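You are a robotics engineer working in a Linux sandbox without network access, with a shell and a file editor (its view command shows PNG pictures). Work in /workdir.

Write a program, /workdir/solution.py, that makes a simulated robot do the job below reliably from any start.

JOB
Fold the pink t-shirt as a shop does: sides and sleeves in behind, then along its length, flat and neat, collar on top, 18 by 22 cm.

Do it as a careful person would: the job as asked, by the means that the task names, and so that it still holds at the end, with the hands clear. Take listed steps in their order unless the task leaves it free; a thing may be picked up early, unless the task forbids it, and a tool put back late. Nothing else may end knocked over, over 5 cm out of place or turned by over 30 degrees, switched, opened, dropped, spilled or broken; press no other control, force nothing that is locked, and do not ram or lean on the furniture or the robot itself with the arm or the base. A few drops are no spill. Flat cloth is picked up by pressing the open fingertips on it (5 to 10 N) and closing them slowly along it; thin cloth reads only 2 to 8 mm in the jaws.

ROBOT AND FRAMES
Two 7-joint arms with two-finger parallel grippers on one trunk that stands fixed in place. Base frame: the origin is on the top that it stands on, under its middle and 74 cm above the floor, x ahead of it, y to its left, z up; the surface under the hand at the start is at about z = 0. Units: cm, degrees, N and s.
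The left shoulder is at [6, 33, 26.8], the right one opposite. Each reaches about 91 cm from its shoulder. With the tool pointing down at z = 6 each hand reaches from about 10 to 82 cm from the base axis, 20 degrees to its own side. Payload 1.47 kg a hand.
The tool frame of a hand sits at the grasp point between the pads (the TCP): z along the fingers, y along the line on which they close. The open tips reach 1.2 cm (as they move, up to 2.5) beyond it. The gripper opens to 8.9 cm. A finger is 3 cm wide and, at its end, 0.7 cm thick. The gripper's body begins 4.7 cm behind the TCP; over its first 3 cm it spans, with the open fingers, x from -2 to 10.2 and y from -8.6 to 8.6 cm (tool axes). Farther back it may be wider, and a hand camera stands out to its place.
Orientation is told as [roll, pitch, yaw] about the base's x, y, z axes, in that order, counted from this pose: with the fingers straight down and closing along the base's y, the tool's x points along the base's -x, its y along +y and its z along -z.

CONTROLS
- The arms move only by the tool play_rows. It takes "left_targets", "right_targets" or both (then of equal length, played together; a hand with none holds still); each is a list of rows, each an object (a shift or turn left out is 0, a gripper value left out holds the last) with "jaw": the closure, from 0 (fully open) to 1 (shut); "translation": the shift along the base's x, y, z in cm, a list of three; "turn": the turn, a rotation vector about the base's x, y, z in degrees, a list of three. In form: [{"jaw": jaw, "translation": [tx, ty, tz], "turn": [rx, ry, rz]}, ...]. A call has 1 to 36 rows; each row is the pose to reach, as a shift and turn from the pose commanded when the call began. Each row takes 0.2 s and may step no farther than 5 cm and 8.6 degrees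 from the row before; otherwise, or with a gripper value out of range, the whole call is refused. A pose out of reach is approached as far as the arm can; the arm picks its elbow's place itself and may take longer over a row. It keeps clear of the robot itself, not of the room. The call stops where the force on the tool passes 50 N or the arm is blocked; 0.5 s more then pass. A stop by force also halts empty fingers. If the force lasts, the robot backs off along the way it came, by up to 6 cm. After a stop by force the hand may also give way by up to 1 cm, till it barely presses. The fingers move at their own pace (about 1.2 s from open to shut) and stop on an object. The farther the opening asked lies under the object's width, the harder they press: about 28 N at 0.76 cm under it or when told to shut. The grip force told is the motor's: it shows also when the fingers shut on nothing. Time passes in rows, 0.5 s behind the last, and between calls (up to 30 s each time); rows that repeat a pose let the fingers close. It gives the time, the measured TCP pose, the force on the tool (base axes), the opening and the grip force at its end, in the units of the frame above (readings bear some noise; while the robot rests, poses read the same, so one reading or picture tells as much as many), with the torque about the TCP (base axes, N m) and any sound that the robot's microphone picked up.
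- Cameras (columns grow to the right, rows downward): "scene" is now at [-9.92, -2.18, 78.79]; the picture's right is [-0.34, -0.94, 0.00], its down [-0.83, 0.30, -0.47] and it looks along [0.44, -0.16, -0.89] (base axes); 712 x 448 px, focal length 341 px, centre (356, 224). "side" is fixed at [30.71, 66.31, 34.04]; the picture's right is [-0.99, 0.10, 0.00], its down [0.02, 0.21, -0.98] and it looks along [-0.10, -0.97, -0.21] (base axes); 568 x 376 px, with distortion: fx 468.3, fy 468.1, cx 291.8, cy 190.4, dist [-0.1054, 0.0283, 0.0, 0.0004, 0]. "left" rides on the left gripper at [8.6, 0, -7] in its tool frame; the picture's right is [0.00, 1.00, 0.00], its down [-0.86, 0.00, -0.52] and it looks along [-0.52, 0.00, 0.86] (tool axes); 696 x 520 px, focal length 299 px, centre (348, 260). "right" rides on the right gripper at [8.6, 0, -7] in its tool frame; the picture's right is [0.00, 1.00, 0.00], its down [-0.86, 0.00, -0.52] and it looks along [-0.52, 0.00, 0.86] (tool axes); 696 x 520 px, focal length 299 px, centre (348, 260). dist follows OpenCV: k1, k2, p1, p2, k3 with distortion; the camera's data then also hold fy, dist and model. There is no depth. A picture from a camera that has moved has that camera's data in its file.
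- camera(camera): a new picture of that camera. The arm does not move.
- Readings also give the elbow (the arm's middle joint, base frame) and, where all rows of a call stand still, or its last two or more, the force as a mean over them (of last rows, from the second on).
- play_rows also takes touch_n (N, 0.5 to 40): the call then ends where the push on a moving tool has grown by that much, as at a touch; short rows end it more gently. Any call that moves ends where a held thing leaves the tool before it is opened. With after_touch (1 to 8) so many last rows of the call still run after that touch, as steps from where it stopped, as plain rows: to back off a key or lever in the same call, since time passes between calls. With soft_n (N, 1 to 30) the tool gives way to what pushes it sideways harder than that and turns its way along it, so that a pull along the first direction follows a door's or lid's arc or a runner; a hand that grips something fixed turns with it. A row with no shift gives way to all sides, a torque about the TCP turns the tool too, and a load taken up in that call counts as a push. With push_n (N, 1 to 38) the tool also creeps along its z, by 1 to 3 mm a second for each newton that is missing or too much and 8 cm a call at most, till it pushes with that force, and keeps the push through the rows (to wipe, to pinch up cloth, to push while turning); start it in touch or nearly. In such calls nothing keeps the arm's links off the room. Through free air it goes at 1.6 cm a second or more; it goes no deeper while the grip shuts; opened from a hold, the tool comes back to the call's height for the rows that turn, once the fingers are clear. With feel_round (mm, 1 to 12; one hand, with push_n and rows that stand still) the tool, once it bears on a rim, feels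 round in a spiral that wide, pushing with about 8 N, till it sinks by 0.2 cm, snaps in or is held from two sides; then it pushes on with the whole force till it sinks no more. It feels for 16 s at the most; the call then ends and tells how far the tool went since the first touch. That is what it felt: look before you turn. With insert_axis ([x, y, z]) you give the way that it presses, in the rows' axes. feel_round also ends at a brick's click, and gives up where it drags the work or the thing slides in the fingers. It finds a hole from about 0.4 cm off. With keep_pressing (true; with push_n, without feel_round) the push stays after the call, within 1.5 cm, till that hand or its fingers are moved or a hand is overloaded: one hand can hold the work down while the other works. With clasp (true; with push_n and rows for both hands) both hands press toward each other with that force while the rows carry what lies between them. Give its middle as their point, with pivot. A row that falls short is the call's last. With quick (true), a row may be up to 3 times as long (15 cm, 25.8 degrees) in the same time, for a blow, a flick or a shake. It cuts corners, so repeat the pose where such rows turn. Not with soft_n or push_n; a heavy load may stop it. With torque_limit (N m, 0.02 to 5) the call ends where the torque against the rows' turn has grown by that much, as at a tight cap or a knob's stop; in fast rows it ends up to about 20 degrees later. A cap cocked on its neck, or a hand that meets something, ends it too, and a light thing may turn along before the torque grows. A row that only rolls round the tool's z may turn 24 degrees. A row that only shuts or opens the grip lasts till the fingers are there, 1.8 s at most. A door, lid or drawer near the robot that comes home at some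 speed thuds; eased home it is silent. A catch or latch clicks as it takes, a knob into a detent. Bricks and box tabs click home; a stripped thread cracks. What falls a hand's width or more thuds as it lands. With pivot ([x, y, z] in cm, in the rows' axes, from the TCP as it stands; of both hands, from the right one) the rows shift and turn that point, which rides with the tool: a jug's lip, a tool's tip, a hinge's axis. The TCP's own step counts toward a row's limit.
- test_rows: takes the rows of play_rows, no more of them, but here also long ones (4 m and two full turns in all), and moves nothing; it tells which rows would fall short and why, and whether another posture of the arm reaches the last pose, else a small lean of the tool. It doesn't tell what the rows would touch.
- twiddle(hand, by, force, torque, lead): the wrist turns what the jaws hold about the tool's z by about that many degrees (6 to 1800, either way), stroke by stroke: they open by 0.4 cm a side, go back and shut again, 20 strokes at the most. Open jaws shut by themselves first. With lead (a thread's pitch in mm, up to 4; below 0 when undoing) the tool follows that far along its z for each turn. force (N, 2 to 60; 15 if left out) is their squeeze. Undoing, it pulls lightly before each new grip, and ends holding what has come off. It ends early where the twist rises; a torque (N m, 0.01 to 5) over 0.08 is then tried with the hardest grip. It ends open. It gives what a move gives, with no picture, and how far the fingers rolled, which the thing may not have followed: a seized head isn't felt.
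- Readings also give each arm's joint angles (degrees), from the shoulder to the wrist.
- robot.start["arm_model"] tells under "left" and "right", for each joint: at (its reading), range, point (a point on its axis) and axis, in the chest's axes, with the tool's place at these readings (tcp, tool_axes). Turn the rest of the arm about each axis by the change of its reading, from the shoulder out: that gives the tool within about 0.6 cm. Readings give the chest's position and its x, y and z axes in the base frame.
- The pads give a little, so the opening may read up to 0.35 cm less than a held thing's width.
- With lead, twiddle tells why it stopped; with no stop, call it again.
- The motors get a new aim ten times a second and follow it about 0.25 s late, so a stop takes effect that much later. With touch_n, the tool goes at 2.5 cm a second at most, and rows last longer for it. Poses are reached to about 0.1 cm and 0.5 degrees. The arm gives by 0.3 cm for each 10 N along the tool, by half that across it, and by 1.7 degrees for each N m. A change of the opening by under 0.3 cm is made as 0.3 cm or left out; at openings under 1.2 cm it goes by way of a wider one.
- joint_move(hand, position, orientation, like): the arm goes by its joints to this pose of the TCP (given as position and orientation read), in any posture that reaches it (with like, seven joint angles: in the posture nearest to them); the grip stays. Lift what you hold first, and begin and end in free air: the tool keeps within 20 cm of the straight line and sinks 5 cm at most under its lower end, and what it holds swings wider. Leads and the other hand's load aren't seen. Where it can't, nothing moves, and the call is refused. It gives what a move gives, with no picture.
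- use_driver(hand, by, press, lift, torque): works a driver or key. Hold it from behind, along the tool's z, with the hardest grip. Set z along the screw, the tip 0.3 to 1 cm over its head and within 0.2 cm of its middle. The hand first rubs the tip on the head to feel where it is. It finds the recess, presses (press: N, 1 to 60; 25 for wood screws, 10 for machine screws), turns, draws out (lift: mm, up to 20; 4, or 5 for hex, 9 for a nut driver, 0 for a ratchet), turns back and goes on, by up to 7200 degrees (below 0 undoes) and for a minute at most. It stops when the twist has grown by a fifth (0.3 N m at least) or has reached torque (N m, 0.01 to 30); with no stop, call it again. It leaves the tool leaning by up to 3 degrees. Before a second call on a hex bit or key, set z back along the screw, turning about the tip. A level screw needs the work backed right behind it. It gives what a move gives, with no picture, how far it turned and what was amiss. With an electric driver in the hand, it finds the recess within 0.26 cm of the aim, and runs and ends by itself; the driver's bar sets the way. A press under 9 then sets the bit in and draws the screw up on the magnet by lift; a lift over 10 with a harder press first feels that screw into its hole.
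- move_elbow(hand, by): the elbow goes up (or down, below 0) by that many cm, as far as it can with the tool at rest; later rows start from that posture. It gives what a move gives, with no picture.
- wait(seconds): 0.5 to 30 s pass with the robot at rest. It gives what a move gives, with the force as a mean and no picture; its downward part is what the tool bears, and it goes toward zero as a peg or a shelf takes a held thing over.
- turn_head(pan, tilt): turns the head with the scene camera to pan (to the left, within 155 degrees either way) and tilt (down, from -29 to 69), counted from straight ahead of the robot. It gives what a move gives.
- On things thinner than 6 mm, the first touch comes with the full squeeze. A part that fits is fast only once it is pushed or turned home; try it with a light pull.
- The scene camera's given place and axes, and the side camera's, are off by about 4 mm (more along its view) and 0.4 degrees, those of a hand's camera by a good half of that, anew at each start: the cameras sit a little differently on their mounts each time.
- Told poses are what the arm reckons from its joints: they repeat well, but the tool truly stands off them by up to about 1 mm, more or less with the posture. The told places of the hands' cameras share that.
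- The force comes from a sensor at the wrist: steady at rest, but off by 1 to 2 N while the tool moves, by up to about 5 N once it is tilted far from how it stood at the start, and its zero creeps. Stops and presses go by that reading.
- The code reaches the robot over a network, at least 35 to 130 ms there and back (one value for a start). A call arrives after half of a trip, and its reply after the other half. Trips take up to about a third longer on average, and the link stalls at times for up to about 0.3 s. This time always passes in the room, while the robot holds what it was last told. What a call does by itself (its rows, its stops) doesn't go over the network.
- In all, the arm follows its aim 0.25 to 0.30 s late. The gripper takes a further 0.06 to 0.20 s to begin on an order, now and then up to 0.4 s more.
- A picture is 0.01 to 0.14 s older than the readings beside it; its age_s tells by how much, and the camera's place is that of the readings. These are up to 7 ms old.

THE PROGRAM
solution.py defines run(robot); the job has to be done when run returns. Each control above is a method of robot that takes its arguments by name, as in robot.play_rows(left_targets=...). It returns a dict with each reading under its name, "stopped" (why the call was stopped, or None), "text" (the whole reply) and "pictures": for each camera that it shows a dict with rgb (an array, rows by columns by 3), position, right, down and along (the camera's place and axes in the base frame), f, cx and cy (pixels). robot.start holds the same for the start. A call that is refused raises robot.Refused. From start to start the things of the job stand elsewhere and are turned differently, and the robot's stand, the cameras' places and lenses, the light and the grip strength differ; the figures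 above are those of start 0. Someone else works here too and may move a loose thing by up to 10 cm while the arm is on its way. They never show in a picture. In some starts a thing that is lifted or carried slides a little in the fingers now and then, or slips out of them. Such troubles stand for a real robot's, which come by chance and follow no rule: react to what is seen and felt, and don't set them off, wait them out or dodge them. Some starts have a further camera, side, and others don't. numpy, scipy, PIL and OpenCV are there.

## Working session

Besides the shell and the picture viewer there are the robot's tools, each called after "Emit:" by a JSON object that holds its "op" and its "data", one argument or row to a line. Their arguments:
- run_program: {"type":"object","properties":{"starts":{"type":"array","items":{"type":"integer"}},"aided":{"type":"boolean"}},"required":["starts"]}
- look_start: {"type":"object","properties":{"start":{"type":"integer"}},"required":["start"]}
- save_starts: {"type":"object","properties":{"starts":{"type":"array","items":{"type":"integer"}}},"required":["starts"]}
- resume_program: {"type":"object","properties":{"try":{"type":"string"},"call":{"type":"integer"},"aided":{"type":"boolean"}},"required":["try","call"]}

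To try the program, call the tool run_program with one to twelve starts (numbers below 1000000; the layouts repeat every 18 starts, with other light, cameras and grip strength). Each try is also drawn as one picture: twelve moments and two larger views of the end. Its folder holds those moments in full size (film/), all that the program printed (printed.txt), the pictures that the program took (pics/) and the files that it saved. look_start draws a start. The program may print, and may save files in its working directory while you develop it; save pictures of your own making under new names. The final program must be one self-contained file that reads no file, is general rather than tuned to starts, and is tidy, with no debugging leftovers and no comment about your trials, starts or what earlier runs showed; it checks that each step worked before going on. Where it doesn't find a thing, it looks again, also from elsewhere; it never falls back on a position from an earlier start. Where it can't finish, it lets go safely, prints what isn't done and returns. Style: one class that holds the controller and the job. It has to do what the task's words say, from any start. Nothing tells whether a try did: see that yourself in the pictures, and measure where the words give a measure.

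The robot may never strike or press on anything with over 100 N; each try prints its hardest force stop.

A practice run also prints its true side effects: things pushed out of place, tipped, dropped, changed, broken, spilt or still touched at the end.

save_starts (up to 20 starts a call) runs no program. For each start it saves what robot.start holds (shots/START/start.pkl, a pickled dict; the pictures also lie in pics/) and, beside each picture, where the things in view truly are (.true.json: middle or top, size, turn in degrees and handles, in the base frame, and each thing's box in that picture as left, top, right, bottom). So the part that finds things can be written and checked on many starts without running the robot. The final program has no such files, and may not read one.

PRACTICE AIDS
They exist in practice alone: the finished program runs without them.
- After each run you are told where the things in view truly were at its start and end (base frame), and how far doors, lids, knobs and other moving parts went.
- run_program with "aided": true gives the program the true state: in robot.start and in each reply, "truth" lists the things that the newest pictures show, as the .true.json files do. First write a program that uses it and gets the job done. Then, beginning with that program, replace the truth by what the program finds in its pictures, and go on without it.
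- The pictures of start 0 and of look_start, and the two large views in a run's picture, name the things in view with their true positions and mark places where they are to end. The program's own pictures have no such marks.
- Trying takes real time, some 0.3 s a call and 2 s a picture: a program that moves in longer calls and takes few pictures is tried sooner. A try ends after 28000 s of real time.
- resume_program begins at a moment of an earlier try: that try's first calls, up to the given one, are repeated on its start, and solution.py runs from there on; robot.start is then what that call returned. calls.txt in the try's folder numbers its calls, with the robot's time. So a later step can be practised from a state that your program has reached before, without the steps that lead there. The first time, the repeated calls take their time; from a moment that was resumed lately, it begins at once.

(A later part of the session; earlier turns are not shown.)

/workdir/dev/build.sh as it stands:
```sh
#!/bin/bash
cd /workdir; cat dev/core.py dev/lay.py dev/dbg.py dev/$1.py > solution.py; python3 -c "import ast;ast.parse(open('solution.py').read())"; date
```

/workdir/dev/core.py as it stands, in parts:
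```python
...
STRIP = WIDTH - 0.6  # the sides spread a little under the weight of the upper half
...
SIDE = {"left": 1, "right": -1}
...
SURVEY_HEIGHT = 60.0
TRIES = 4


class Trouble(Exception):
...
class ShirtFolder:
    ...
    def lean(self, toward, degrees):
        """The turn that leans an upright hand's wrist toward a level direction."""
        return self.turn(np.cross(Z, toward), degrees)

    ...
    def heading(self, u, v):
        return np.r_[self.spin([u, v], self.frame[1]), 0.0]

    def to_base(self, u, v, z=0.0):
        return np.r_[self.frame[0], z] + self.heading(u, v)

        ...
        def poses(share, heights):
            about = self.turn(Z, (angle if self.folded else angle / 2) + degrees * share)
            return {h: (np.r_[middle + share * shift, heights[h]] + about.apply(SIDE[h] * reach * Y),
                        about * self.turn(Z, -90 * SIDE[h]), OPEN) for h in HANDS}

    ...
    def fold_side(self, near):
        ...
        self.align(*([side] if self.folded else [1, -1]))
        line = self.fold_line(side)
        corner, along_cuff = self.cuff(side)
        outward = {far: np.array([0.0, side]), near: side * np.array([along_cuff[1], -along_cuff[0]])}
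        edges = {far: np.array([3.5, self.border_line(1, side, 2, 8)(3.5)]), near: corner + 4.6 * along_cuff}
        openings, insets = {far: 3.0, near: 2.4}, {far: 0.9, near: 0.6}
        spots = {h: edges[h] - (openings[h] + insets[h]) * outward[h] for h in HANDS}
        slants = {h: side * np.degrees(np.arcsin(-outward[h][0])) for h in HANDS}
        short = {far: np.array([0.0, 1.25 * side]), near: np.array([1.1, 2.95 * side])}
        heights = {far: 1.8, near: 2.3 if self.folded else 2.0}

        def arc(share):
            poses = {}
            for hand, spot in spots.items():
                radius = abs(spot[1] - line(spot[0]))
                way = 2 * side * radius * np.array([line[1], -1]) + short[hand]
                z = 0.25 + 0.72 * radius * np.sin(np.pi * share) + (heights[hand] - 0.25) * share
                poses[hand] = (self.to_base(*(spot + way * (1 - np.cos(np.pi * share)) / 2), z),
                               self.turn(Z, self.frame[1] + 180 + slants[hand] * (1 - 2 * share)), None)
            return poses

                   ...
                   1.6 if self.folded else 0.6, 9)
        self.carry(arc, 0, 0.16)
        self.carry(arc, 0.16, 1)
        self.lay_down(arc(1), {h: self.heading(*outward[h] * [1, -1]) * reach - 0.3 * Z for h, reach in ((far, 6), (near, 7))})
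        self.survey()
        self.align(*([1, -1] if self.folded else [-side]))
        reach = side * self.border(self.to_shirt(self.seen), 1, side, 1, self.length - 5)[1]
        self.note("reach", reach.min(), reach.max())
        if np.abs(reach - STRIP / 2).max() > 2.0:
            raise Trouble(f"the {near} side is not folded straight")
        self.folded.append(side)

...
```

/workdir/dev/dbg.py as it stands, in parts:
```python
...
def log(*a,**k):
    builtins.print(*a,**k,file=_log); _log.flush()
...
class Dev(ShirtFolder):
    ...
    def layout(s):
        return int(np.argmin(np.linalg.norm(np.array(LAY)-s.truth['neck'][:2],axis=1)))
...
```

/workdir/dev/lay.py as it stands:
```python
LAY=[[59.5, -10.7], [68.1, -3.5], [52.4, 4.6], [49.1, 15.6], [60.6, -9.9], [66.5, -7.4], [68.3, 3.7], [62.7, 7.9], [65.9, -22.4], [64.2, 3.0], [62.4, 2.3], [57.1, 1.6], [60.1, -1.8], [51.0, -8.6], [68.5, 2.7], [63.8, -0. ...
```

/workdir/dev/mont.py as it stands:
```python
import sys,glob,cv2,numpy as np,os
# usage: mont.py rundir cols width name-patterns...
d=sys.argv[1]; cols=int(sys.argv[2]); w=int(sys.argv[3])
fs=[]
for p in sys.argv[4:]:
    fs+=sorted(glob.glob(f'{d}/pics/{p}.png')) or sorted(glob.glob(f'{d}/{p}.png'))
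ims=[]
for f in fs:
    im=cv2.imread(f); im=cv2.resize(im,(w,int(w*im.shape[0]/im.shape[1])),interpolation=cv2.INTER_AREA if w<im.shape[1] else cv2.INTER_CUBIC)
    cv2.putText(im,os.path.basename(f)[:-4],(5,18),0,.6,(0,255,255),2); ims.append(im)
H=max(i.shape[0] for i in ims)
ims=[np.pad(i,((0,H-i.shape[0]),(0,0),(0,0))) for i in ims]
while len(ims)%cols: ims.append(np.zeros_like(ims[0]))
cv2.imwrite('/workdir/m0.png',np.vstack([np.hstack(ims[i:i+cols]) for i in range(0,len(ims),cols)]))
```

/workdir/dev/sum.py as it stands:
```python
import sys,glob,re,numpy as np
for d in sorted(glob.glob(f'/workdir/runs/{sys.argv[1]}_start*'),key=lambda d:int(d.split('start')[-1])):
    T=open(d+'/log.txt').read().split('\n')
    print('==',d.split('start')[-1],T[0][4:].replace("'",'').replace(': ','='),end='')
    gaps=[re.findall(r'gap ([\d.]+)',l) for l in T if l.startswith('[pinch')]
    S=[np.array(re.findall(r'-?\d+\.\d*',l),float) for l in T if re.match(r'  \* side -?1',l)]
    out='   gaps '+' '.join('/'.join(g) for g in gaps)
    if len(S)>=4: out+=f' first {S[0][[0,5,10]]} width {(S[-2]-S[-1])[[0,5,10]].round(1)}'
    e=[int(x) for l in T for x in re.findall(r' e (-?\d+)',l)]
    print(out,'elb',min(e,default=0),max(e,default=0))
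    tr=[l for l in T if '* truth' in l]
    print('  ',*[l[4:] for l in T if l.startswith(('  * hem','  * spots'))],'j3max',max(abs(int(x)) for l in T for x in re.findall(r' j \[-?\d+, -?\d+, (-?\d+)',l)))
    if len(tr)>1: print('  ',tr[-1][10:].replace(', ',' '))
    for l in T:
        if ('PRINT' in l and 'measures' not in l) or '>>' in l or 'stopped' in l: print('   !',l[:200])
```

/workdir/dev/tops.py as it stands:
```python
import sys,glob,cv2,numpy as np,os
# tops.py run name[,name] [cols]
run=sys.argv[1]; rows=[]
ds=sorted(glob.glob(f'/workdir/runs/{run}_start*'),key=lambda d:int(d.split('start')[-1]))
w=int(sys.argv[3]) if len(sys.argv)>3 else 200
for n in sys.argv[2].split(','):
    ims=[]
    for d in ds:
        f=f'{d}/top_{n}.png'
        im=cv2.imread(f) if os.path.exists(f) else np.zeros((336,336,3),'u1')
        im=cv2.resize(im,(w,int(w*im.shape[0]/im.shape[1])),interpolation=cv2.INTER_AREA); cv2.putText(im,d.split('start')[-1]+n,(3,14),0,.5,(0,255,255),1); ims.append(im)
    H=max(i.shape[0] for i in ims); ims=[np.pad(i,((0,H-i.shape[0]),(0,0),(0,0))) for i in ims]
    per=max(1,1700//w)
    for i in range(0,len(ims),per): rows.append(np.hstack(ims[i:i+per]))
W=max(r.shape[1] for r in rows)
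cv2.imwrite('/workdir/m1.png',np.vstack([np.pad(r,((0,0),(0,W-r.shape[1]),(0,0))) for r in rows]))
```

View /workdir/m1.png

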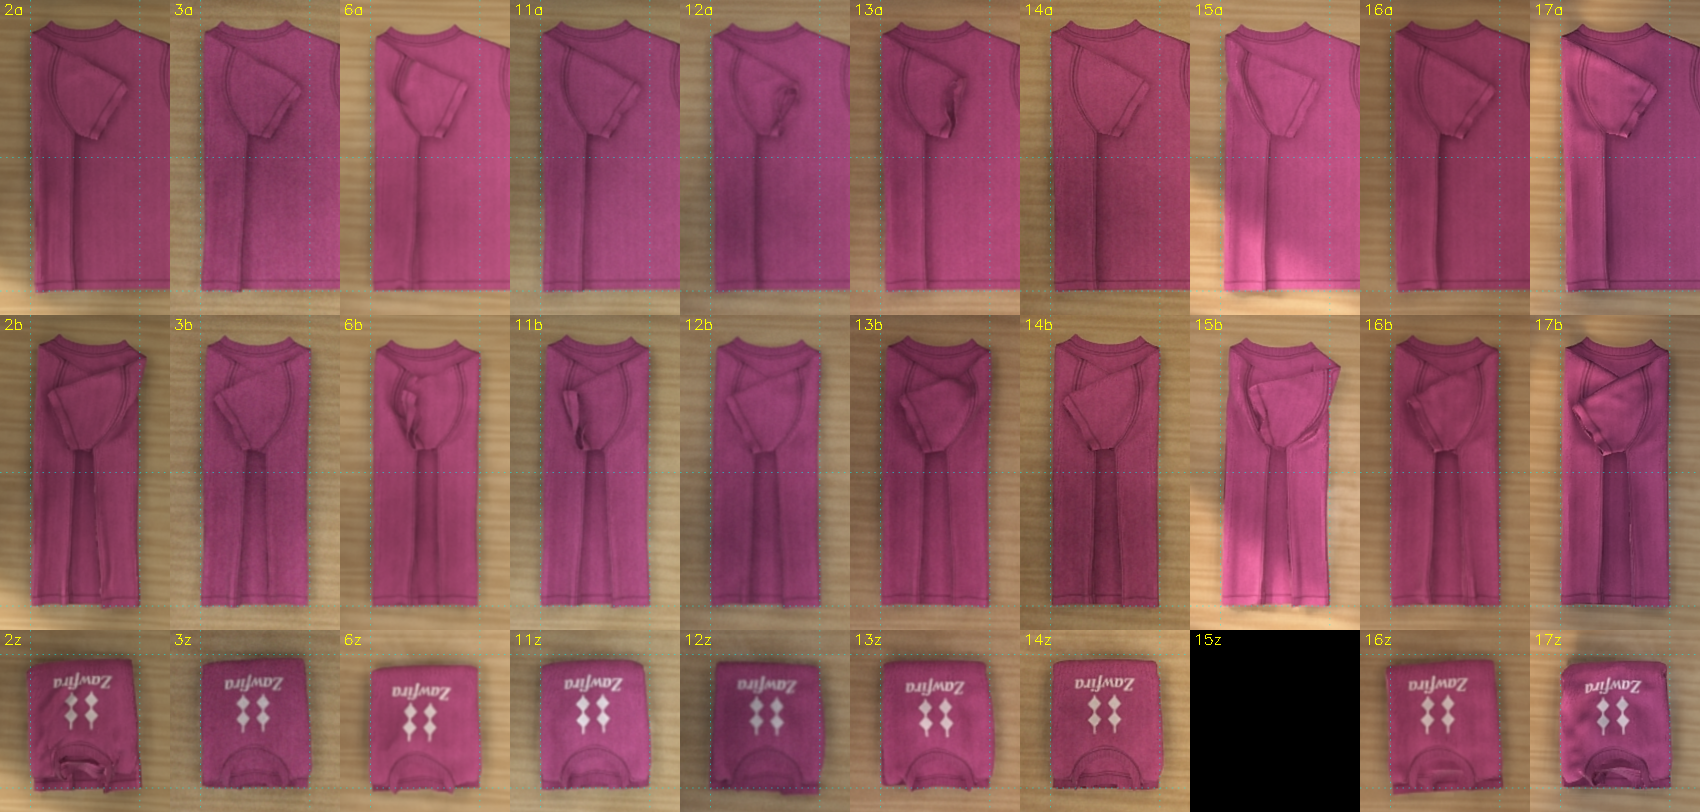

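```bash
cd /workdir; python3 - <<'E'
import cv2,numpy as np
ims=[]
for s,n in ((15,'a'),(15,'b'),(2,'b'),(14,'b')):
    im=cv2.imread(f'runs/017_start{s}/top_{n}.png')[:360]
    ims.append(cv2.resize(im,None,fx=1.25,fy=1.25,interpolation=cv2.INTER_CUBIC))
cv2.imwrite('m1.png',np.hstack(ims))
E
grep -v travel runs/017_start15/log.txt | cut -c1-190 | sed -n 1,40p; ls runs/017_start15/film runs/017_start15/pics
```

```text
  * nominal
[overhead] t=11.7  | l [44.1 -1.6 48.5] Fz 0.1 gap 8.88 e 28 j [23, 7, 13, 65, 12, 97, -51]
[overhead] t=16.0  | l [38.8 -7.  48.5] Fz 0.0 gap 8.88 e 25 j [62, 8, -4, 64, -14, 99, 55]
  * open [ 22.5 -14.5] 18.45 16.53 44.79 bias [0.1 0.3] edge 74.46
  * truth [[0.2, -16.8], [0.0, 16.5], [34.7, 25.3], [34.8, -25.1]] [43.6  0.1] z [0.2, 0.2, 0.3, 0.3] 0.2 0.8 1.0
[approach] t=26.1  | l [41.8  4.5  2.1] Fz -0.1 gap 8.88 e 25 j [37, 16, 2, 131, -1, 33, 138] | r [ 45.7 -19.3   2.1] Fz 0.2 gap 8.88 e -30 j [14, 10, 4, 139, -1, 30, 100]
[press] t=27.4  | l [41.8  4.5 -0.7] Fz 0.4 gap 8.88 e 24 j [37, 20, 2, 131, -1, 29, 138] | r [ 45.6 -19.3  -0.7] Fz 0.2 gap 8.88 e -29 j [15, 15, 4, 139, -2, 26, 102]
[press] t=28.8  | l [41.9  4.4 -1. ] Fz 3.9 gap 8.88 e 24 j [37, 20, 2, 131, -1, 28, 138] | r [ 45.7 -19.3  -1. ] Fz 4.2 gap 8.88 e -29 j [15, 15, 4, 140, -3, 26, 102]
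[slide] t=31.1  | l [44.4 12.8 -1. ] Fz 4.1 gap 8.88 e 27 j [25, 17, 3, 137, -1, 26, 110] | r [ 40.5 -10.8  -0.9] Fz 3.6 gap 8.91 e -27 j [28, 14, 4, 142, -2, 25, 133]
[withdraw] t=32.5  | l [44.2 14.  10.8] Fz 0.1 gap 8.88 e 31 j [24, 0, 2, 135, 0, 46, 107] | r [ 40.3 -11.9  10.8] Fz -0.3 gap 8.88 e -31 j [27, -5, 4, 139, 1, 45, 130]
[overhead] t=41.9  | l [37.9  1.  48.4] Fz 0.0 gap 8.88 e 31 j [39, -7, 12, 82, -12, 94, 50]
  * track True 0.49 [20.1  0.7] 0.65
[approach] t=49.5  | l [50.5 22.8  3.4] Fz 0.1 gap 2.4 e 31 j [9, 14, 4, 131, -2, 35, 46] | r [23.7 14.8  3.3] Fz -0.1 gap 3.09 e -18 j [68, 22, 2, 119, -2, 39, 70]
[press] t=50.8  | l [50.5 22.7  0.5] Fz 0.1 gap 2.4 e 30 j [9, 18, 4, 131, -2, 31, 47] | r [23.7 14.7  0.6] Fz 0.6 gap 3.09 e -17 j [68, 25, 2, 120, -2, 35, 70]
[press] t=52.8  | l [50.7 22.7  0.3] Fz 9.0 gap 2.4 e 30 j [10, 18, 3, 131, -2, 30, 47] | r [23.7 14.8  0.3] Fz 10.7 gap 3.03 e -17 j [68, 25, 2, 120, -2, 35, 70]
[pinch] t=54.4  | l [51.3 21.9  0.3] Fz 8.7 gap 0.36 e 30 j [10, 19, 4, 130, -2, 30, 48] | r [23.8 13.8  0.3] Fz 8.1 gap 0.45 e -18 j [67, 24, 2, 122, -1, 33, 69]
[carry] t=55.6  | l [51.1 20.4  4.1] Fz -0.1 gap 0.36 e 30 j [9, 15, 6, 128, -2, 38, 39] | r [23.7 12.4  1.2] Fz -0.2 gap 0.39 e -19 j [67, 21, 2, 124, -2, 35, 69]
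[carry] t=59.1  | l [52.6  1.   2.1] Fz -0.1 gap 0.33 e 25 j [20, 33, 17, 105, -13, 43, 13] | r [23.9  6.8  1.8] Fz 0.0 gap 0.39 e -22 j [64, 13, 2, 136, -1, 31, 66]
[lay_down] t=60.5  | l [52.8  1.1  1.9] Fz -0.3 gap 5.04 e 25 j [20, 33, 16, 104, -13, 44, 13] | r [23.8  6.9  1.8] Fz -0.2 gap 4.95 e -22 j [64, 13, 2, 136, -1, 31, 66]
[lay_down] t=62.1  | l [49.1 -5.   1.8] Fz 0.0 gap 5.04 e 22 j [27, 35, 17, 102, -14, 45, 21] | r [23.9  0.8  1.5] Fz 0.2 gap 4.95 e -26 j [61, 6, 1, 147, 0, 28, 60]
[withdraw] t=63.5  | l [49.1 -4.1 11. ] Fz 0.0 gap 5.04 e 25 j [24, 25, 19, 101, -10, 55, 17] | r [23.9 -0.2 11.1] Fz -0.2 gap 4.95 e -33 j [60, -10, 2, 145, 1, 46, 60]
[overhead] t=71.3  | l [38.   1.  48.5] Fz -0.1 gap 8.88 e 31 j [38, -8, 13, 82, -12, 94, 49]
  * reach 7.81 8.53
  * truth [[0.0, -16.7], [0.2, 1.5], [34.8, -6.4], [34.8, -25.0]] [43.   0.4] z [0.2, 1.8, 1.3, 0.2] 0.2 2.8 0.77
  * side 1 [8.5 8.5 8.4 8.4 8.4 8.4 8.3 8.2 8.2 8.1 8.3]
  * side -1 [-16.5 -16.5 -16.5 -16.5 -16.5 -16.5 -19.6 -22.9 -25.4 -21.  -12.8]
[approach] t=80.8  | l [ 23.5 -12.9   4.4] Fz 0.4 gap 3.03 e 21 j [60, 18, 9, 123, -4, 40, 72] | r [ 51.  -20.4   4.4] Fz 0.2 gap 2.37 e -30 j [16, 14, 0, 129, 0, 37, 46]
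[press] t=82.1  | l [ 23.7 -12.8   0.6] Fz 0.3 gap 3.03 e 19 j [60, 23, 9, 124, -6, 34, 73] | r [ 51.1 -20.4   0.6] Fz 0.3 gap 2.37 e -29 j [16, 19, 0, 129, 0, 32, 46]
[press] t=83.5  | l [ 23.8 -13.    0.3] Fz 9.2 gap 3.03 e 18 j [60, 23, 8, 123, -6, 34, 73] | r [ 51.2 -20.3   0.3] Fz 9.6 gap 2.4 e -29 j [16, 20, 0, 129, 0, 31, 47]
[pinch] t=85.1  | l [ 23.8 -11.9   0.3] Fz 7.5 gap 0.45 e 19 j [60, 22, 8, 126, -6, 32, 73] | r [ 51.8 -19.6   0.3] Fz 8.7 gap 0.48 e -29 j [16, 21, 0, 128, 0, 31, 47]
[carry] t=86.4  | l [ 23.6 -10.6   1.3] Fz 0.0 gap 0.45 e 20 j [59, 19, 9, 128, -5, 33, 72] | r [ 51.5 -18.1   4. ] Fz 0.0 gap 0.39 e -29 j [16, 16, 2, 126, -1, 39, 40]
[carry] t=90.0  | l [23.7 -5.   1.8] Fz 0.5 gap 0.45 e 24 j [56, 11, 9, 139, -3, 30, 67] | r [53.   0.7  2.4] Fz 0.0 gap 0.33 e -23 j [24, 34, 13, 101, -10, 46, 12]
[lay_down] t=91.3  | l [23.7 -5.1  1.8] Fz -0.1 gap 5.01 e 24 j [56, 11, 9, 139, -3, 30, 67] | r [53.   0.6  2.3] Fz 0.1 gap 4.95 e -24 j [24, 34, 13, 102, -11, 45, 12]
[lay_down] t=93.0  | l [23.7  1.   1.6] Fz 0.0 gap 5.01 e 27 j [53, 3, 8, 150, -1, 27, 62] | r [49.4  6.7  2. ] Fz 0.0 gap 4.95 e -21 j [31, 36, 14, 99, -12, 46, 19]
[withdraw] t=94.4  | l [23.6  1.9 11. ] Fz -0.5 gap 5.01 e 34 j [52, -14, 8, 148, 3, 46, 58] | r [49.4  5.7 11.1] Fz 0.2 gap 4.95 e -23 j [28, 27, 16, 97, -8, 57, 16]
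[overhead] t=103.6  | l [37.9  1.  48.5] Fz 0.0 gap 8.88 e 31 j [38, -8, 13, 83, -11, 94, 49]
  * reach 8.48 10.73
PRINT Trying again: the right side is not folded straight.
[overhead] t=109.4  | l [37.9  1.  48.4] Fz -0.1 gap 8.88 e 31 j [38, -8, 13, 82, -12, 94, 50]
  * track False 8.65 [19.8  8.4] 1.59
runs/017_start15/film:
00_0s.png
01_8s.png
02_22s.png
03_27s.png
04_39s.png
05_49s.png
06_62s.png
07_74s.png
08_86s.png
09_93s.png
10_106s.png
11_112s.png

runs/017_start15/pics:
000_left.json
000_left.png
000_right.json
000_right.png
000_scene.json
000_scene.png
000_side.json
000_side.png
005_scene.json
005_scene.png
008_left.json
008_left.png
012_left.json
012_left.png
018_left.json
018_left.png
019_right.json
019_right.png
031_left.json
031_left.png
038_left.json
038_left.png
039_right.json
039_right.png
055_left.json
055_left.png
062_left.json
062_left.png
063_right.json
063_right.png
079_left.json
079_left.png
084_left.json
084_left.png
```

View /workdir/m1.png

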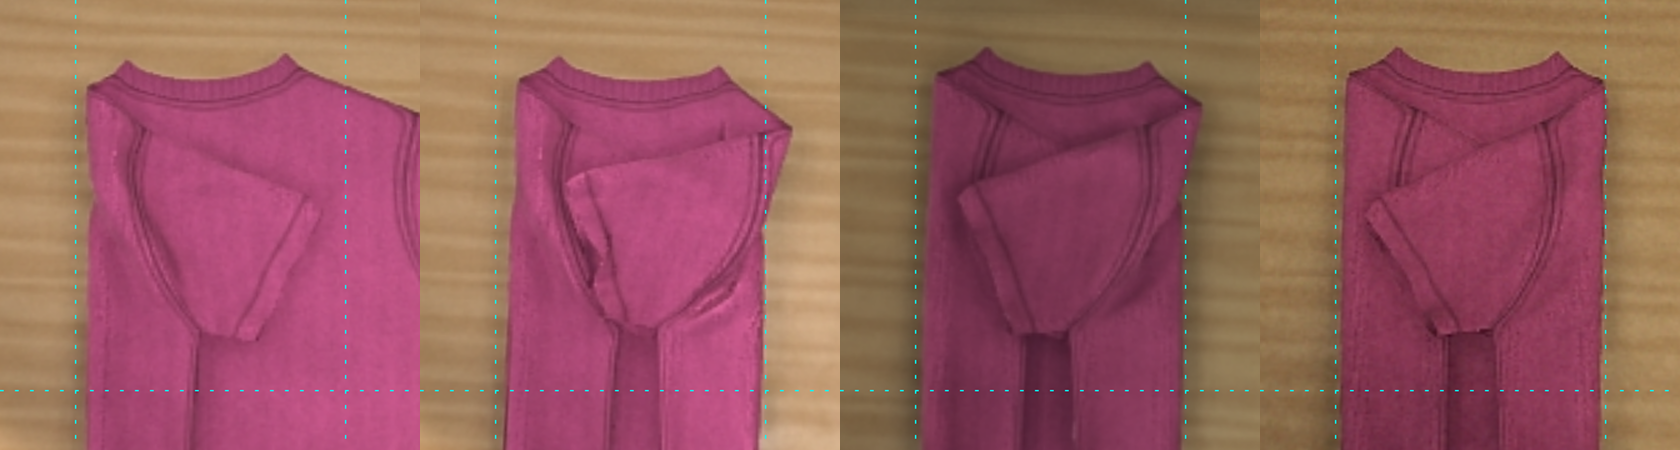

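```bash
cd /workdir; python3 - <<'E'
import cv2,numpy as np
ims=[]
for s,n in ((2,'z'),(17,'z'),(16,'z'),(14,'z')):
    im=cv2.imread(f'runs/017_start{s}/top_{n}.png')[:360]
    ims.append(cv2.resize(im,None,fx=1.25,fy=1.25,interpolation=cv2.INTER_CUBIC))
cv2.imwrite('m1.png',np.hstack(ims))
E
ls runs/017_start17/ runs/017_start17/pics | tr '\n' ' '; python3 dev/mont.py runs/017_start17 3 560 'film/08*' 'film/09*' 'film/1*' '1*_left' '1*_right' | head
```

```text
runs/017_start17/: calls.txt film film.png log.txt pics printed.txt solution.py top_a.png top_b.png top_t1.png top_z.png  runs/017_start17/pics: 000_left.json 000_left.png 000_right.json 000_right.png 000_scene.json 000_scene.png 000_side.json 000_side.png 005_scene.json 005_scene.png 008_left.json 008_left.png 012_left.json 012_left.png 018_left.json 018_left.png 019_right.json 019_right.png 031_left.json 031_left.png 038_left.json 038_left.png 039_right.json 039_right.png 056_left.json 056_left.png 062_left.json 062_left.png 063_right.json 063_right.png 080_left.json 080_left.png 086_left.json 086_left.png 087_right.json 087_right.png 095_left.json 095_left.png 096_right.json 096_right.png 118_left.json 118_left.png 120_side.json 120_side.png 
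```

View /workdir/m1.png

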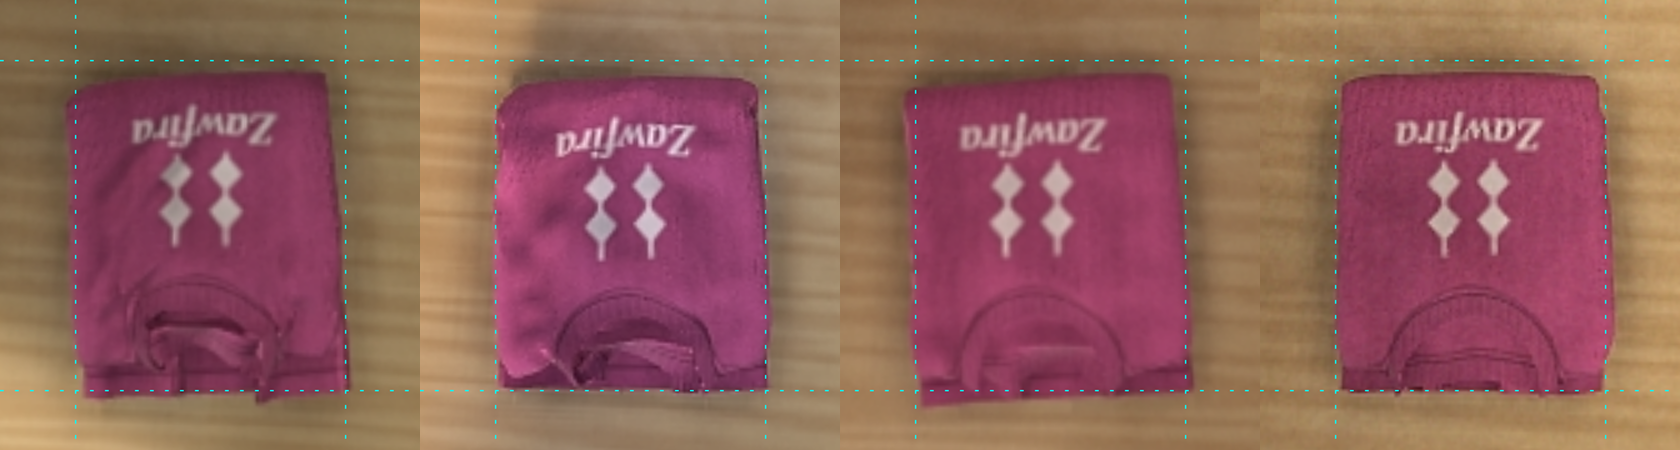

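View /workdir/m0.png

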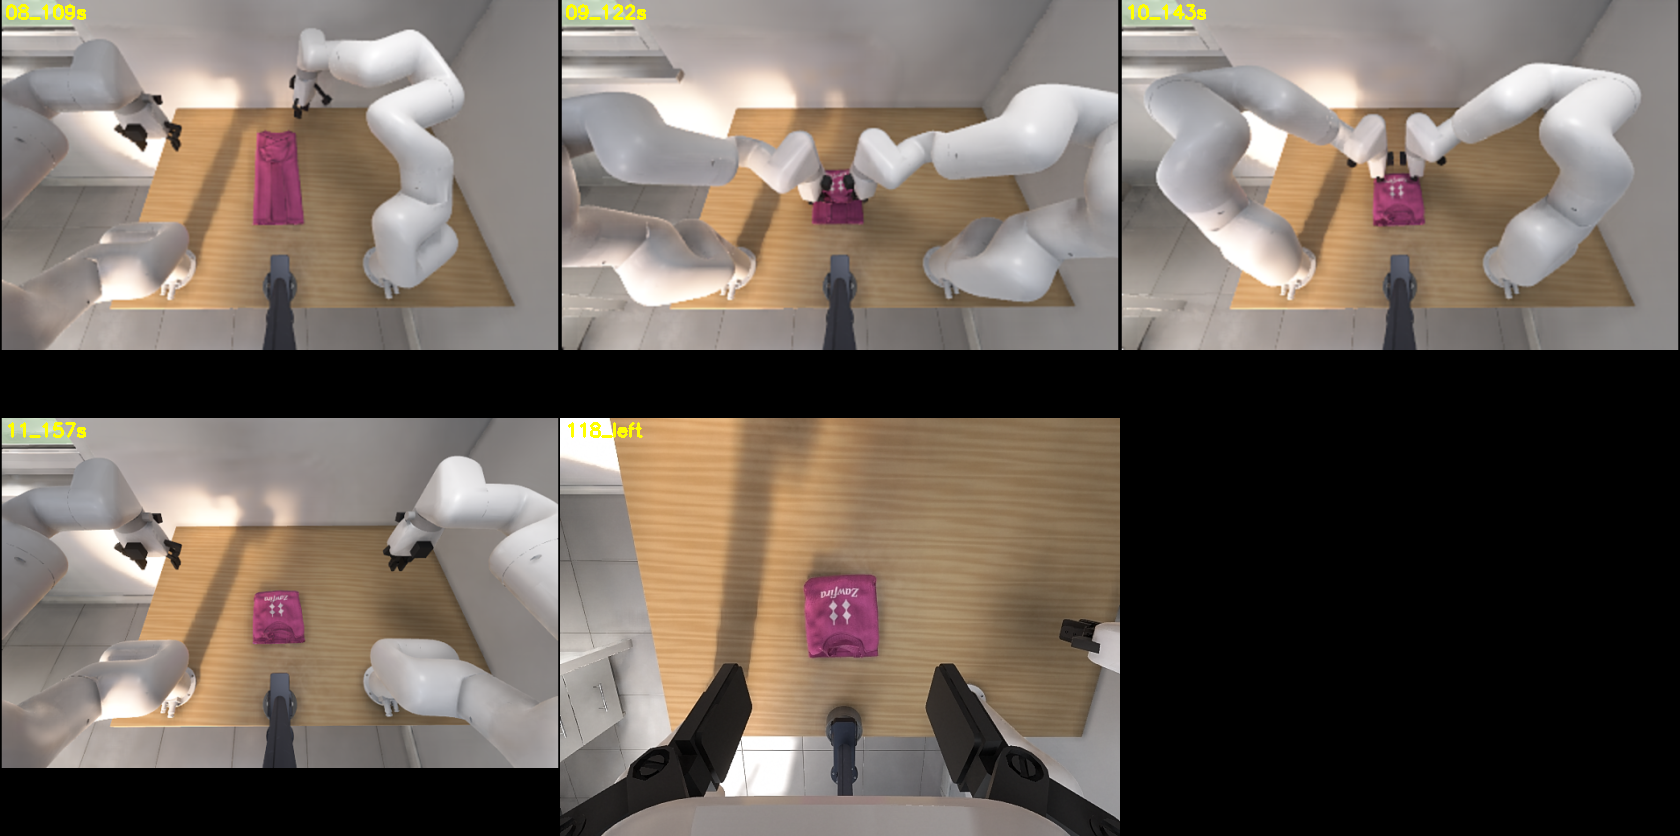

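```bash
cd /workdir; cp dev/core.py dev/core_017.py; python3 - <<'E'
s=open('dev/core.py').read()
s=s.replace("near: np.array([1.1, 2.95 * side])}","near: np.array([P['su'], P['sv'] * side])}")
s=s.replace("near: 2.3 if self.folded else 2.0}","near: P['h2'] if self.folded else P['h1']}")
s=s.replace("""                poses[hand] = (self.to_base(*(spot + way * (1 - np.cos(np.pi * share)) / 2), z),
                               self.lean(self.heading(0, SIDE[hand]), 6 + splay)""","""                extra = np.array([-P['over'] * np.interp(share, [0, 0.7, 0.93, 1], [0, 0, 1, 0]), SIDE[hand] * P['spread'] * min(1, 2 * share)])
                poses[hand] = (self.to_base(*(spot + extra + way * (1 - np.cos(np.pi * share)) / 2), z),
                               self.lean(self.heading(0, SIDE[hand]), 6 + splay)""")
s=s.replace("if np.abs(reach - STRIP / 2).max() > 2.0:","if np.abs(reach - STRIP / 2).max() > 3.0:")
s=s.replace("TRIES = 4\n","TRIES = 4\nP = dict(su=1.1, sv=2.95, h1=2.0, h2=2.3, over=0.0, spread=0.0)\n")
open('dev/core.py','w').write(s)
E
cat > dev/e12.py <<'E'
def run(robot):
    s=Dev(robot); k=(s.layout()-10)%18
    a=[dict(su=.4,sv=2.3),dict(su=.4,sv=2.95),dict(su=1.1,sv=2.2),dict(su=0,sv=2.0)][k%4]
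    b=[dict(spread=.4),dict(over=1.3),dict(spread=.4,over=1.3)][(k//4)%3]
    P.update(a); P.update(b); log('  *',{**a,**b}); s.run()
E
dev/build.sh e12
```

```text
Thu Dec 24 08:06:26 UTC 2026
```

Emit:
{"op": "run_program", "data": {
  "starts": [100,101,102,103,104,105,106,107,108,109,110,111],
  "aided": true
}}

```text
start 100: the program ran to its end; ended at 154 s after 96 calls; force stops 0; side effects: none; picture: runs/018_start100/film.png
truly, at the start (base frame, cm): pink t-shirt middle [42.1, 2.0, 0.2], its own corners (two of the hem, then the upper outer ends) [[19.2, -14.9, 0.2], [18.8, 18.4, 0.2], [53.3, 27.4, 0.3], [53.8, -23.0, 0.2]], the middle of its top edge [62.4, 2.3, 0.2], 100% lying open
truly, at the end (base frame, cm): pink t-shirt middle [29.5, 2.0, 1.2], its own corners (two of the hem, then the upper outer ends) [[18.9, -2.2, 1.2], [17.1, 3.1, 1.9], [29.1, -4.3, 1.4], [32.1, 4.4, 0.7]], the middle of its top edge [19.4, 2.4, 1.5], 27% lying open
The packet measures 18.5 by 22.1 cm and fills 94% of that.

start 101: the program ran to its end; ended at 153 s after 96 calls; force stops 0; side effects: none; picture: runs/018_start101/film.png
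truly, at the start (base frame, cm): pink t-shirt middle [37.1, -1.7, 0.2], its own corners (two of the hem, then the upper outer ends) [[16.9, -21.9, 0.2], [11.6, 11.0, 0.2], [44.4, 25.1, 0.3], [52.5, -24.7, 0.3]], the middle of its top edge [57.1, 1.6, 0.2], 100% lying open
truly, at the end (base frame, cm): pink t-shirt middle [24.5, 1.0, 1.2], its own corners (two of the hem, then the upper outer ends) [[14.3, -1.3, 2.1], [13.9, 4.0, 1.7], [21.8, -4.6, 1.4], [22.7, 4.1, 1.1]], the middle of its top edge [13.9, 0.4, 2.0], 26% lying open
The packet measures 19.1 by 21.9 cm and fills 90% of that.

start 102: the program ran to its end; ended at 156 s after 96 calls; force stops 0; side effects: none; picture: runs/018_start102/film.png
truly, at the start (base frame, cm): pink t-shirt middle [40.2, 2.2, 0.2], its own corners (two of the hem, then the upper outer ends) [[14.3, -9.7, 0.2], [20.7, 23.0, 0.2], [56.4, 24.7, 0.3], [46.6, -24.8, 0.3]], the middle of its top edge [60.1, -1.8, 0.2], 100% lying open
truly, at the end (base frame, cm): pink t-shirt middle [30.6, 1.6, 1.2], its own corners (two of the hem, then the upper outer ends) [[19.5, -1.8, 2.0], [19.2, 3.1, 1.7], [28.3, -3.8, 1.6], [28.2, 5.6, 0.9]], the middle of its top edge [20.6, 2.2, 1.7], 27% lying open
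The packet measures 19.0 by 21.3 cm and fills 93% of that.

start 103: the program ran to its end; ended at 164 s after 96 calls; force stops 0; side effects: none; picture: runs/018_start103/film.png
truly, at the start (base frame, cm): pink t-shirt middle [30.8, -6.7, 0.2], its own corners (two of the hem, then the upper outer ends) [[6.2, -21.0, 0.2], [9.4, 12.1, 0.2], [44.7, 17.4, 0.3], [39.8, -32.9, 0.3]], the middle of its top edge [51.0, -8.6, 0.2], 100% lying open
truly, at the end (base frame, cm): pink t-shirt middle [29.9, 1.3, 1.2], its own corners (two of the hem, then the upper outer ends) [[19.1, -1.3, 1.9], [18.2, 3.2, 1.8], [27.7, -5.0, 1.5], [31.0, 4.2, 0.8]], the middle of its top edge [19.7, 1.8, 1.7], 26% lying open
The packet measures 18.6 by 21.8 cm and fills 93% of that.

start 104: the program ran to its end; ended at 152 s after 96 calls; force stops 0; side effects: none; picture: runs/018_start104/film.png
truly, at the start (base frame, cm): pink t-shirt middle [48.2, 1.8, 0.2], its own corners (two of the hem, then the upper outer ends) [[25.8, -15.8, 0.2], [24.4, 17.4, 0.2], [58.6, 27.5, 0.3], [60.7, -22.8, 0.2]], the middle of its top edge [68.5, 2.7, 0.2], 100% lying open
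truly, at the end (base frame, cm): pink t-shirt middle [30.4, 0.9, 1.2], its own corners (two of the hem, then the upper outer ends) [[20.5, -2.7, 1.4], [20.0, 2.8, 1.6], [28.5, -4.7, 1.4], [30.9, 3.9, 0.9]], the middle of its top edge [19.6, 1.7, 1.4], 26% lying open
The packet measures 18.4 by 22.0 cm and fills 93% of that.

start 105: the program ran to its end; ended at 155 s after 96 calls; force stops 0; side effects: none; picture: runs/018_start105/film.png
truly, at the start (base frame, cm): pink t-shirt middle [44.6, -7.1, 0.2], its own corners (two of the hem, then the upper outer ends) [[28.0, -30.3, 0.2], [17.3, 1.2, 0.2], [47.4, 20.5, 0.3], [63.5, -27.3, 0.3]], the middle of its top edge [63.8, -0.6, 0.2], 100% lying open
truly, at the end (base frame, cm): pink t-shirt middle [29.8, 1.7, 1.2], its own corners (two of the hem, then the upper outer ends) [[19.5, -0.9, 2.2], [18.7, 4.1, 1.7], [27.7, -4.3, 1.4], [28.7, 7.9, 0.9]], the middle of its top edge [19.4, 1.0, 1.8], 26% lying open
The packet measures 18.3 by 21.3 cm and fills 95% of that.

start 106: the program ran to its end; ended at 160 s after 96 calls; force stops 0; side effects: none; picture: runs/018_start106/film.png
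truly, at the start (base frame, cm): pink t-shirt middle [39.2, -3.8, 0.2], its own corners (two of the hem, then the upper outer ends) [[18.3, -23.2, 0.2], [14.1, 9.8, 0.2], [47.4, 22.7, 0.3], [53.8, -27.4, 0.3]], the middle of its top edge [59.3, -1.3, 0.2], 100% lying open
truly, at the end (base frame, cm): pink t-shirt middle [30.0, 1.0, 1.2], its own corners (two of the hem, then the upper outer ends) [[19.1, -2.9, 1.8], [19.0, 2.2, 1.7], [27.3, -5.1, 1.6], [30.7, 3.6, 1.6]], the middle of its top edge [20.1, 1.0, 1.4], 26% lying open
The packet measures 18.7 by 21.2 cm and fills 94% of that.

start 107: the program ran to its end; ended at 155 s after 96 calls; force stops 0; side effects: none; picture: runs/018_start107/film.png
truly, at the start (base frame, cm): pink t-shirt middle [47.9, -4.6, 0.2], its own corners (two of the hem, then the upper outer ends) [[22.6, -17.7, 0.2], [27.4, 15.2, 0.2], [62.9, 18.7, 0.3], [55.6, -31.2, 0.3]], the middle of its top edge [68.0, -7.5, 0.2], 100% lying open
truly, at the end (base frame, cm): pink t-shirt middle [30.3, 0.6, 1.2], its own corners (two of the hem, then the upper outer ends) [[19.7, -2.7, 1.7], [19.9, 2.5, 1.5], [28.8, -6.4, 1.4], [28.8, 5.7, 0.9]], the middle of its top edge [19.4, 0.8, 1.1], 26% lying open
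The packet measures 18.1 by 22.1 cm and fills 94% of that.

start 108: the program ran to its end; ended at 163 s after 96 calls; force stops 0; side effects: none; picture: runs/018_start108/film.png
truly, at the start (base frame, cm): pink t-shirt middle [39.4, -8.0, 0.2], its own corners (two of the hem, then the upper outer ends) [[14.2, -21.4, 0.2], [18.7, 11.6, 0.2], [54.2, 15.5, 0.3], [47.4, -34.5, 0.3]], the middle of its top edge [59.5, -10.7, 0.2], 100% lying open
truly, at the end (base frame, cm): pink t-shirt middle [29.7, 1.2, 1.2], its own corners (two of the hem, then the upper outer ends) [[18.3, -2.0, 1.7], [18.4, 3.4, 1.8], [27.5, -4.7, 1.5], [27.6, 5.5, 0.9]], the middle of its top edge [19.8, 1.4, 1.2], 26% lying open
The packet measures 18.6 by 21.5 cm and fills 93% of that.

start 109: the program ran to its end; ended at 158 s after 96 calls; force stops 0; side effects: none; picture: runs/018_start109/film.png
truly, at the start (base frame, cm): pink t-shirt middle [47.9, -2.0, 0.2], its own corners (two of the hem, then the upper outer ends) [[23.6, -17.0, 0.2], [26.0, 16.2, 0.2], [61.2, 22.3, 0.3], [57.6, -28.0, 0.3]], the middle of its top edge [68.1, -3.5, 0.2], 100% lying open
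truly, at the end (base frame, cm): pink t-shirt middle [30.5, 0.8, 1.2], its own corners (two of the hem, then the upper outer ends) [[19.7, -2.7, 1.7], [20.0, 2.4, 1.6], [27.8, -5.0, 1.7], [28.6, 4.9, 0.9]], the middle of its top edge [20.6, 1.1, 1.5], 27% lying open
The packet measures 18.9 by 21.2 cm and fills 94% of that.

start 110: the program ran to its end; ended at 154 s after 96 calls; force stops 0; side effects: none; picture: runs/018_start110/film.png
truly, at the start (base frame, cm): pink t-shirt middle [33.1, -1.6, 0.2], its own corners (two of the hem, then the upper outer ends) [[16.1, -24.5, 0.2], [6.0, 7.2, 0.2], [36.4, 25.9, 0.3], [51.7, -22.2, 0.3]], the middle of its top edge [52.4, 4.6, 0.2], 100% lying open
truly, at the end (base frame, cm): pink t-shirt middle [24.7, 1.3, 1.2], its own corners (two of the hem, then the upper outer ends) [[14.2, -0.5, 1.6], [13.8, 2.8, 1.7], [22.4, -5.5, 1.7], [25.4, 3.6, 1.8]], the middle of its top edge [14.3, 2.1, 1.8], 24% lying open
The packet measures 17.8 by 21.4 cm and fills 95% of that.

start 111: the program ran to its end; ended at 156 s after 96 calls; force stops 0; side effects: none; picture: runs/018_start111/film.png
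truly, at the start (base frame, cm): pink t-shirt middle [30.7, 7.2, 0.2], its own corners (two of the hem, then the upper outer ends) [[16.6, -17.6, 0.2], [2.7, 12.6, 0.2], [30.5, 34.9, 0.3], [51.6, -11.0, 0.2]], the middle of its top edge [49.1, 15.6, 0.2], 100% lying open
truly, at the end (base frame, cm): pink t-shirt middle [24.4, 1.3, 1.2], its own corners (two of the hem, then the upper outer ends) [[13.6, -1.9, 1.6], [13.0, 2.5, 1.7], [23.7, -5.4, 1.4], [26.4, 2.4, 0.5]], the middle of its top edge [14.2, 2.0, 1.8], 27% lying open
The packet measures 18.2 by 21.6 cm and fills 95% of that.
```

```bash
cd /workdir; python3 dev/sum.py 018 | grep -v spots; python3 dev/tops.py 018 a,b,z 141
```

```text
== 100 {su=0.4, sv=2.3, spread=0.4}   gaps 0.37/0.44 0.44/0.37 0.41/0.41 first [9.2 8.6 7.6] width [17.6 17.4 16.7] elb -37 40
   [[-0.4 -3.2] [-1.8 2.2] [9.6 -6.1] [13.3 2.3]] [0.4 1.3] z [1.2 1.9 1.4 0.7] 1.5 3.4 0.27
== 101 {su=0.4, sv=2.95, spread=0.4}   gaps 0.36/0.44 0.4/0.36 0.36/0.4 first [9.1 9.2 8.8] width [17.4 17.4 17.1] elb -37 41
   [[0.2 -2.5] [-0.2 2.8] [7.6 -5.9] [8.6 2.8]] [-0.2 -0.8] z [2.1 1.7 1.4 1.1] 2.0 3.0 0.26
== 102 {su=1.1, sv=2.2, spread=0.4}   gaps 0.41/0.43 0.59/0.43 0.35/0.49 first [8.4 8.3 8.4] width [17.5 16.7 16.8] elb -36 40
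   [[-0.3 -3.5] [-0.8 1.4] [8.5 -5.3] [8.2 4.1]] [0.6 0.5] z [2.0 1.7 1.6 0.9] 1.7 3.0 0.27
== 103 {su=0, sv=2.0, spread=0.4}   gaps 0.35/0.4 0.4/0.35 0.4/0.48 first [8.9 8.6 8.2] width [17.6 17.3 16.8] elb -38 40
   [[0.1 -2.4] [-0.8 2.1] [8.7 -6.0] [12.0 3.2]] [0.7 0.7] z [1.9 1.8 1.5 0.8] 1.7 3.2 0.26
== 104 {su=0.4, sv=2.3, over=1.3}   gaps 0.44/0.4 0.4/0.36 0.4/0.4 first [8.5 8.5 8.1] width [17.7 17.5 16.7] elb -36 38
   [[0.4 -3.6] [-0.1 1.9] [8.4 -5.6] [10.8 3.0]] [-0.5  0.8] z [1.4 1.6 1.4 0.9] 1.4 3.2 0.26
== 105 {su=0.4, sv=2.95, over=1.3}   gaps 0.37/0.44 0.37/0.37 0.37/0.44 first [9.1 9.2 9. ] width [17.6 17.4 16.6] elb -36 39
   [[-0.2 -2.6] [-1.1 2.4] [8.0 -5.9] [8.9 6.3]] [-0.3 -0.7] z [2.2 1.7 1.4 0.9] 1.8 3.1 0.26
== 106 {su=1.1, sv=2.2, over=1.3}   gaps 0.39/0.39 0.39/0.47 0.44/0.31 first [8.4 8.3 8.6] width [17.7 17.1 17.3] elb -36 38
   [[-0.4 -3.3] [-0.4 1.8] [7.7 -5.7] [11.3 2.9]] [0.7 0.5] z [1.8 1.7 1.6 1.6] 1.4 3.4 0.26
== 107 {su=0, sv=2.0, over=1.3}   gaps 0.35/0.39 0.39/0.35 0.39/0.35 first [8.4 8.5 8.1] width [17.9 17.6 16.5] elb -37 38
   [[-0.3 -3.1] [0.0 2.1] [8.8 -6.9] [9.0 5.2]] [-0.5  0.4] z [1.7 1.5 1.4 0.9] 1.1 2.9 0.26
== 108 {su=0.4, sv=2.3, spread=0.4, over=1.3}   gaps 0.44/0.44 0.39/0.39 0.44/0.39 first [8.9 8.4 8.6] width [18.1 17.  16.9] elb -36 39
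   [[-1.0 -3.0] [-0.9 2.4] [8.2 -5.7] [8.3 4.5]] [0.5 0.4] z [1.7 1.8 1.5 0.9] 1.2 3.0 0.26
== 109 {su=0.4, sv=2.95, spread=0.4, over=1.3}   gaps 0.36/0.4 0.4/0.36 0.44/0.44 first [8.3 8.8 8.6] width [17.7 18.  17.7] elb -37 38
   [[-0.4 -3.2] [-0.1 1.9] [7.7 -5.6] [8.5 4.3]] [0.5 0.6] z [1.7 1.6 1.7 0.9] 1.5 3.3 0.27
== 110 {su=1.1, sv=2.2, spread=0.4, over=1.3}   gaps 0.36/0.4 0.4/0.36 0.4/0.29 first [8.4 8.2 7.9] width [17.2 17.2 16.8] elb -38 41
   [[-0.2 -1.4] [-0.6 1.9] [8.0 -6.4] [11.0 2.7]] [-0.1  1.2] z [1.6 1.7 1.7 1.8] 1.8 3.4 0.24
== 111 {su=0, sv=2.0, spread=0.4, over=1.3}   gaps 0.36/0.4 0.4/0.44 0.44/0.4 first [8.3 8.4 7.6] width [17.4 17.7 16.7] elb -37 41
   [[-0.6 -2.9] [-1.2 1.5] [9.6 -6.3] [12.2 1.5]] [-0.  1.] z [1.6 1.7 1.4 0.5] 1.8 3.2 0.27
```

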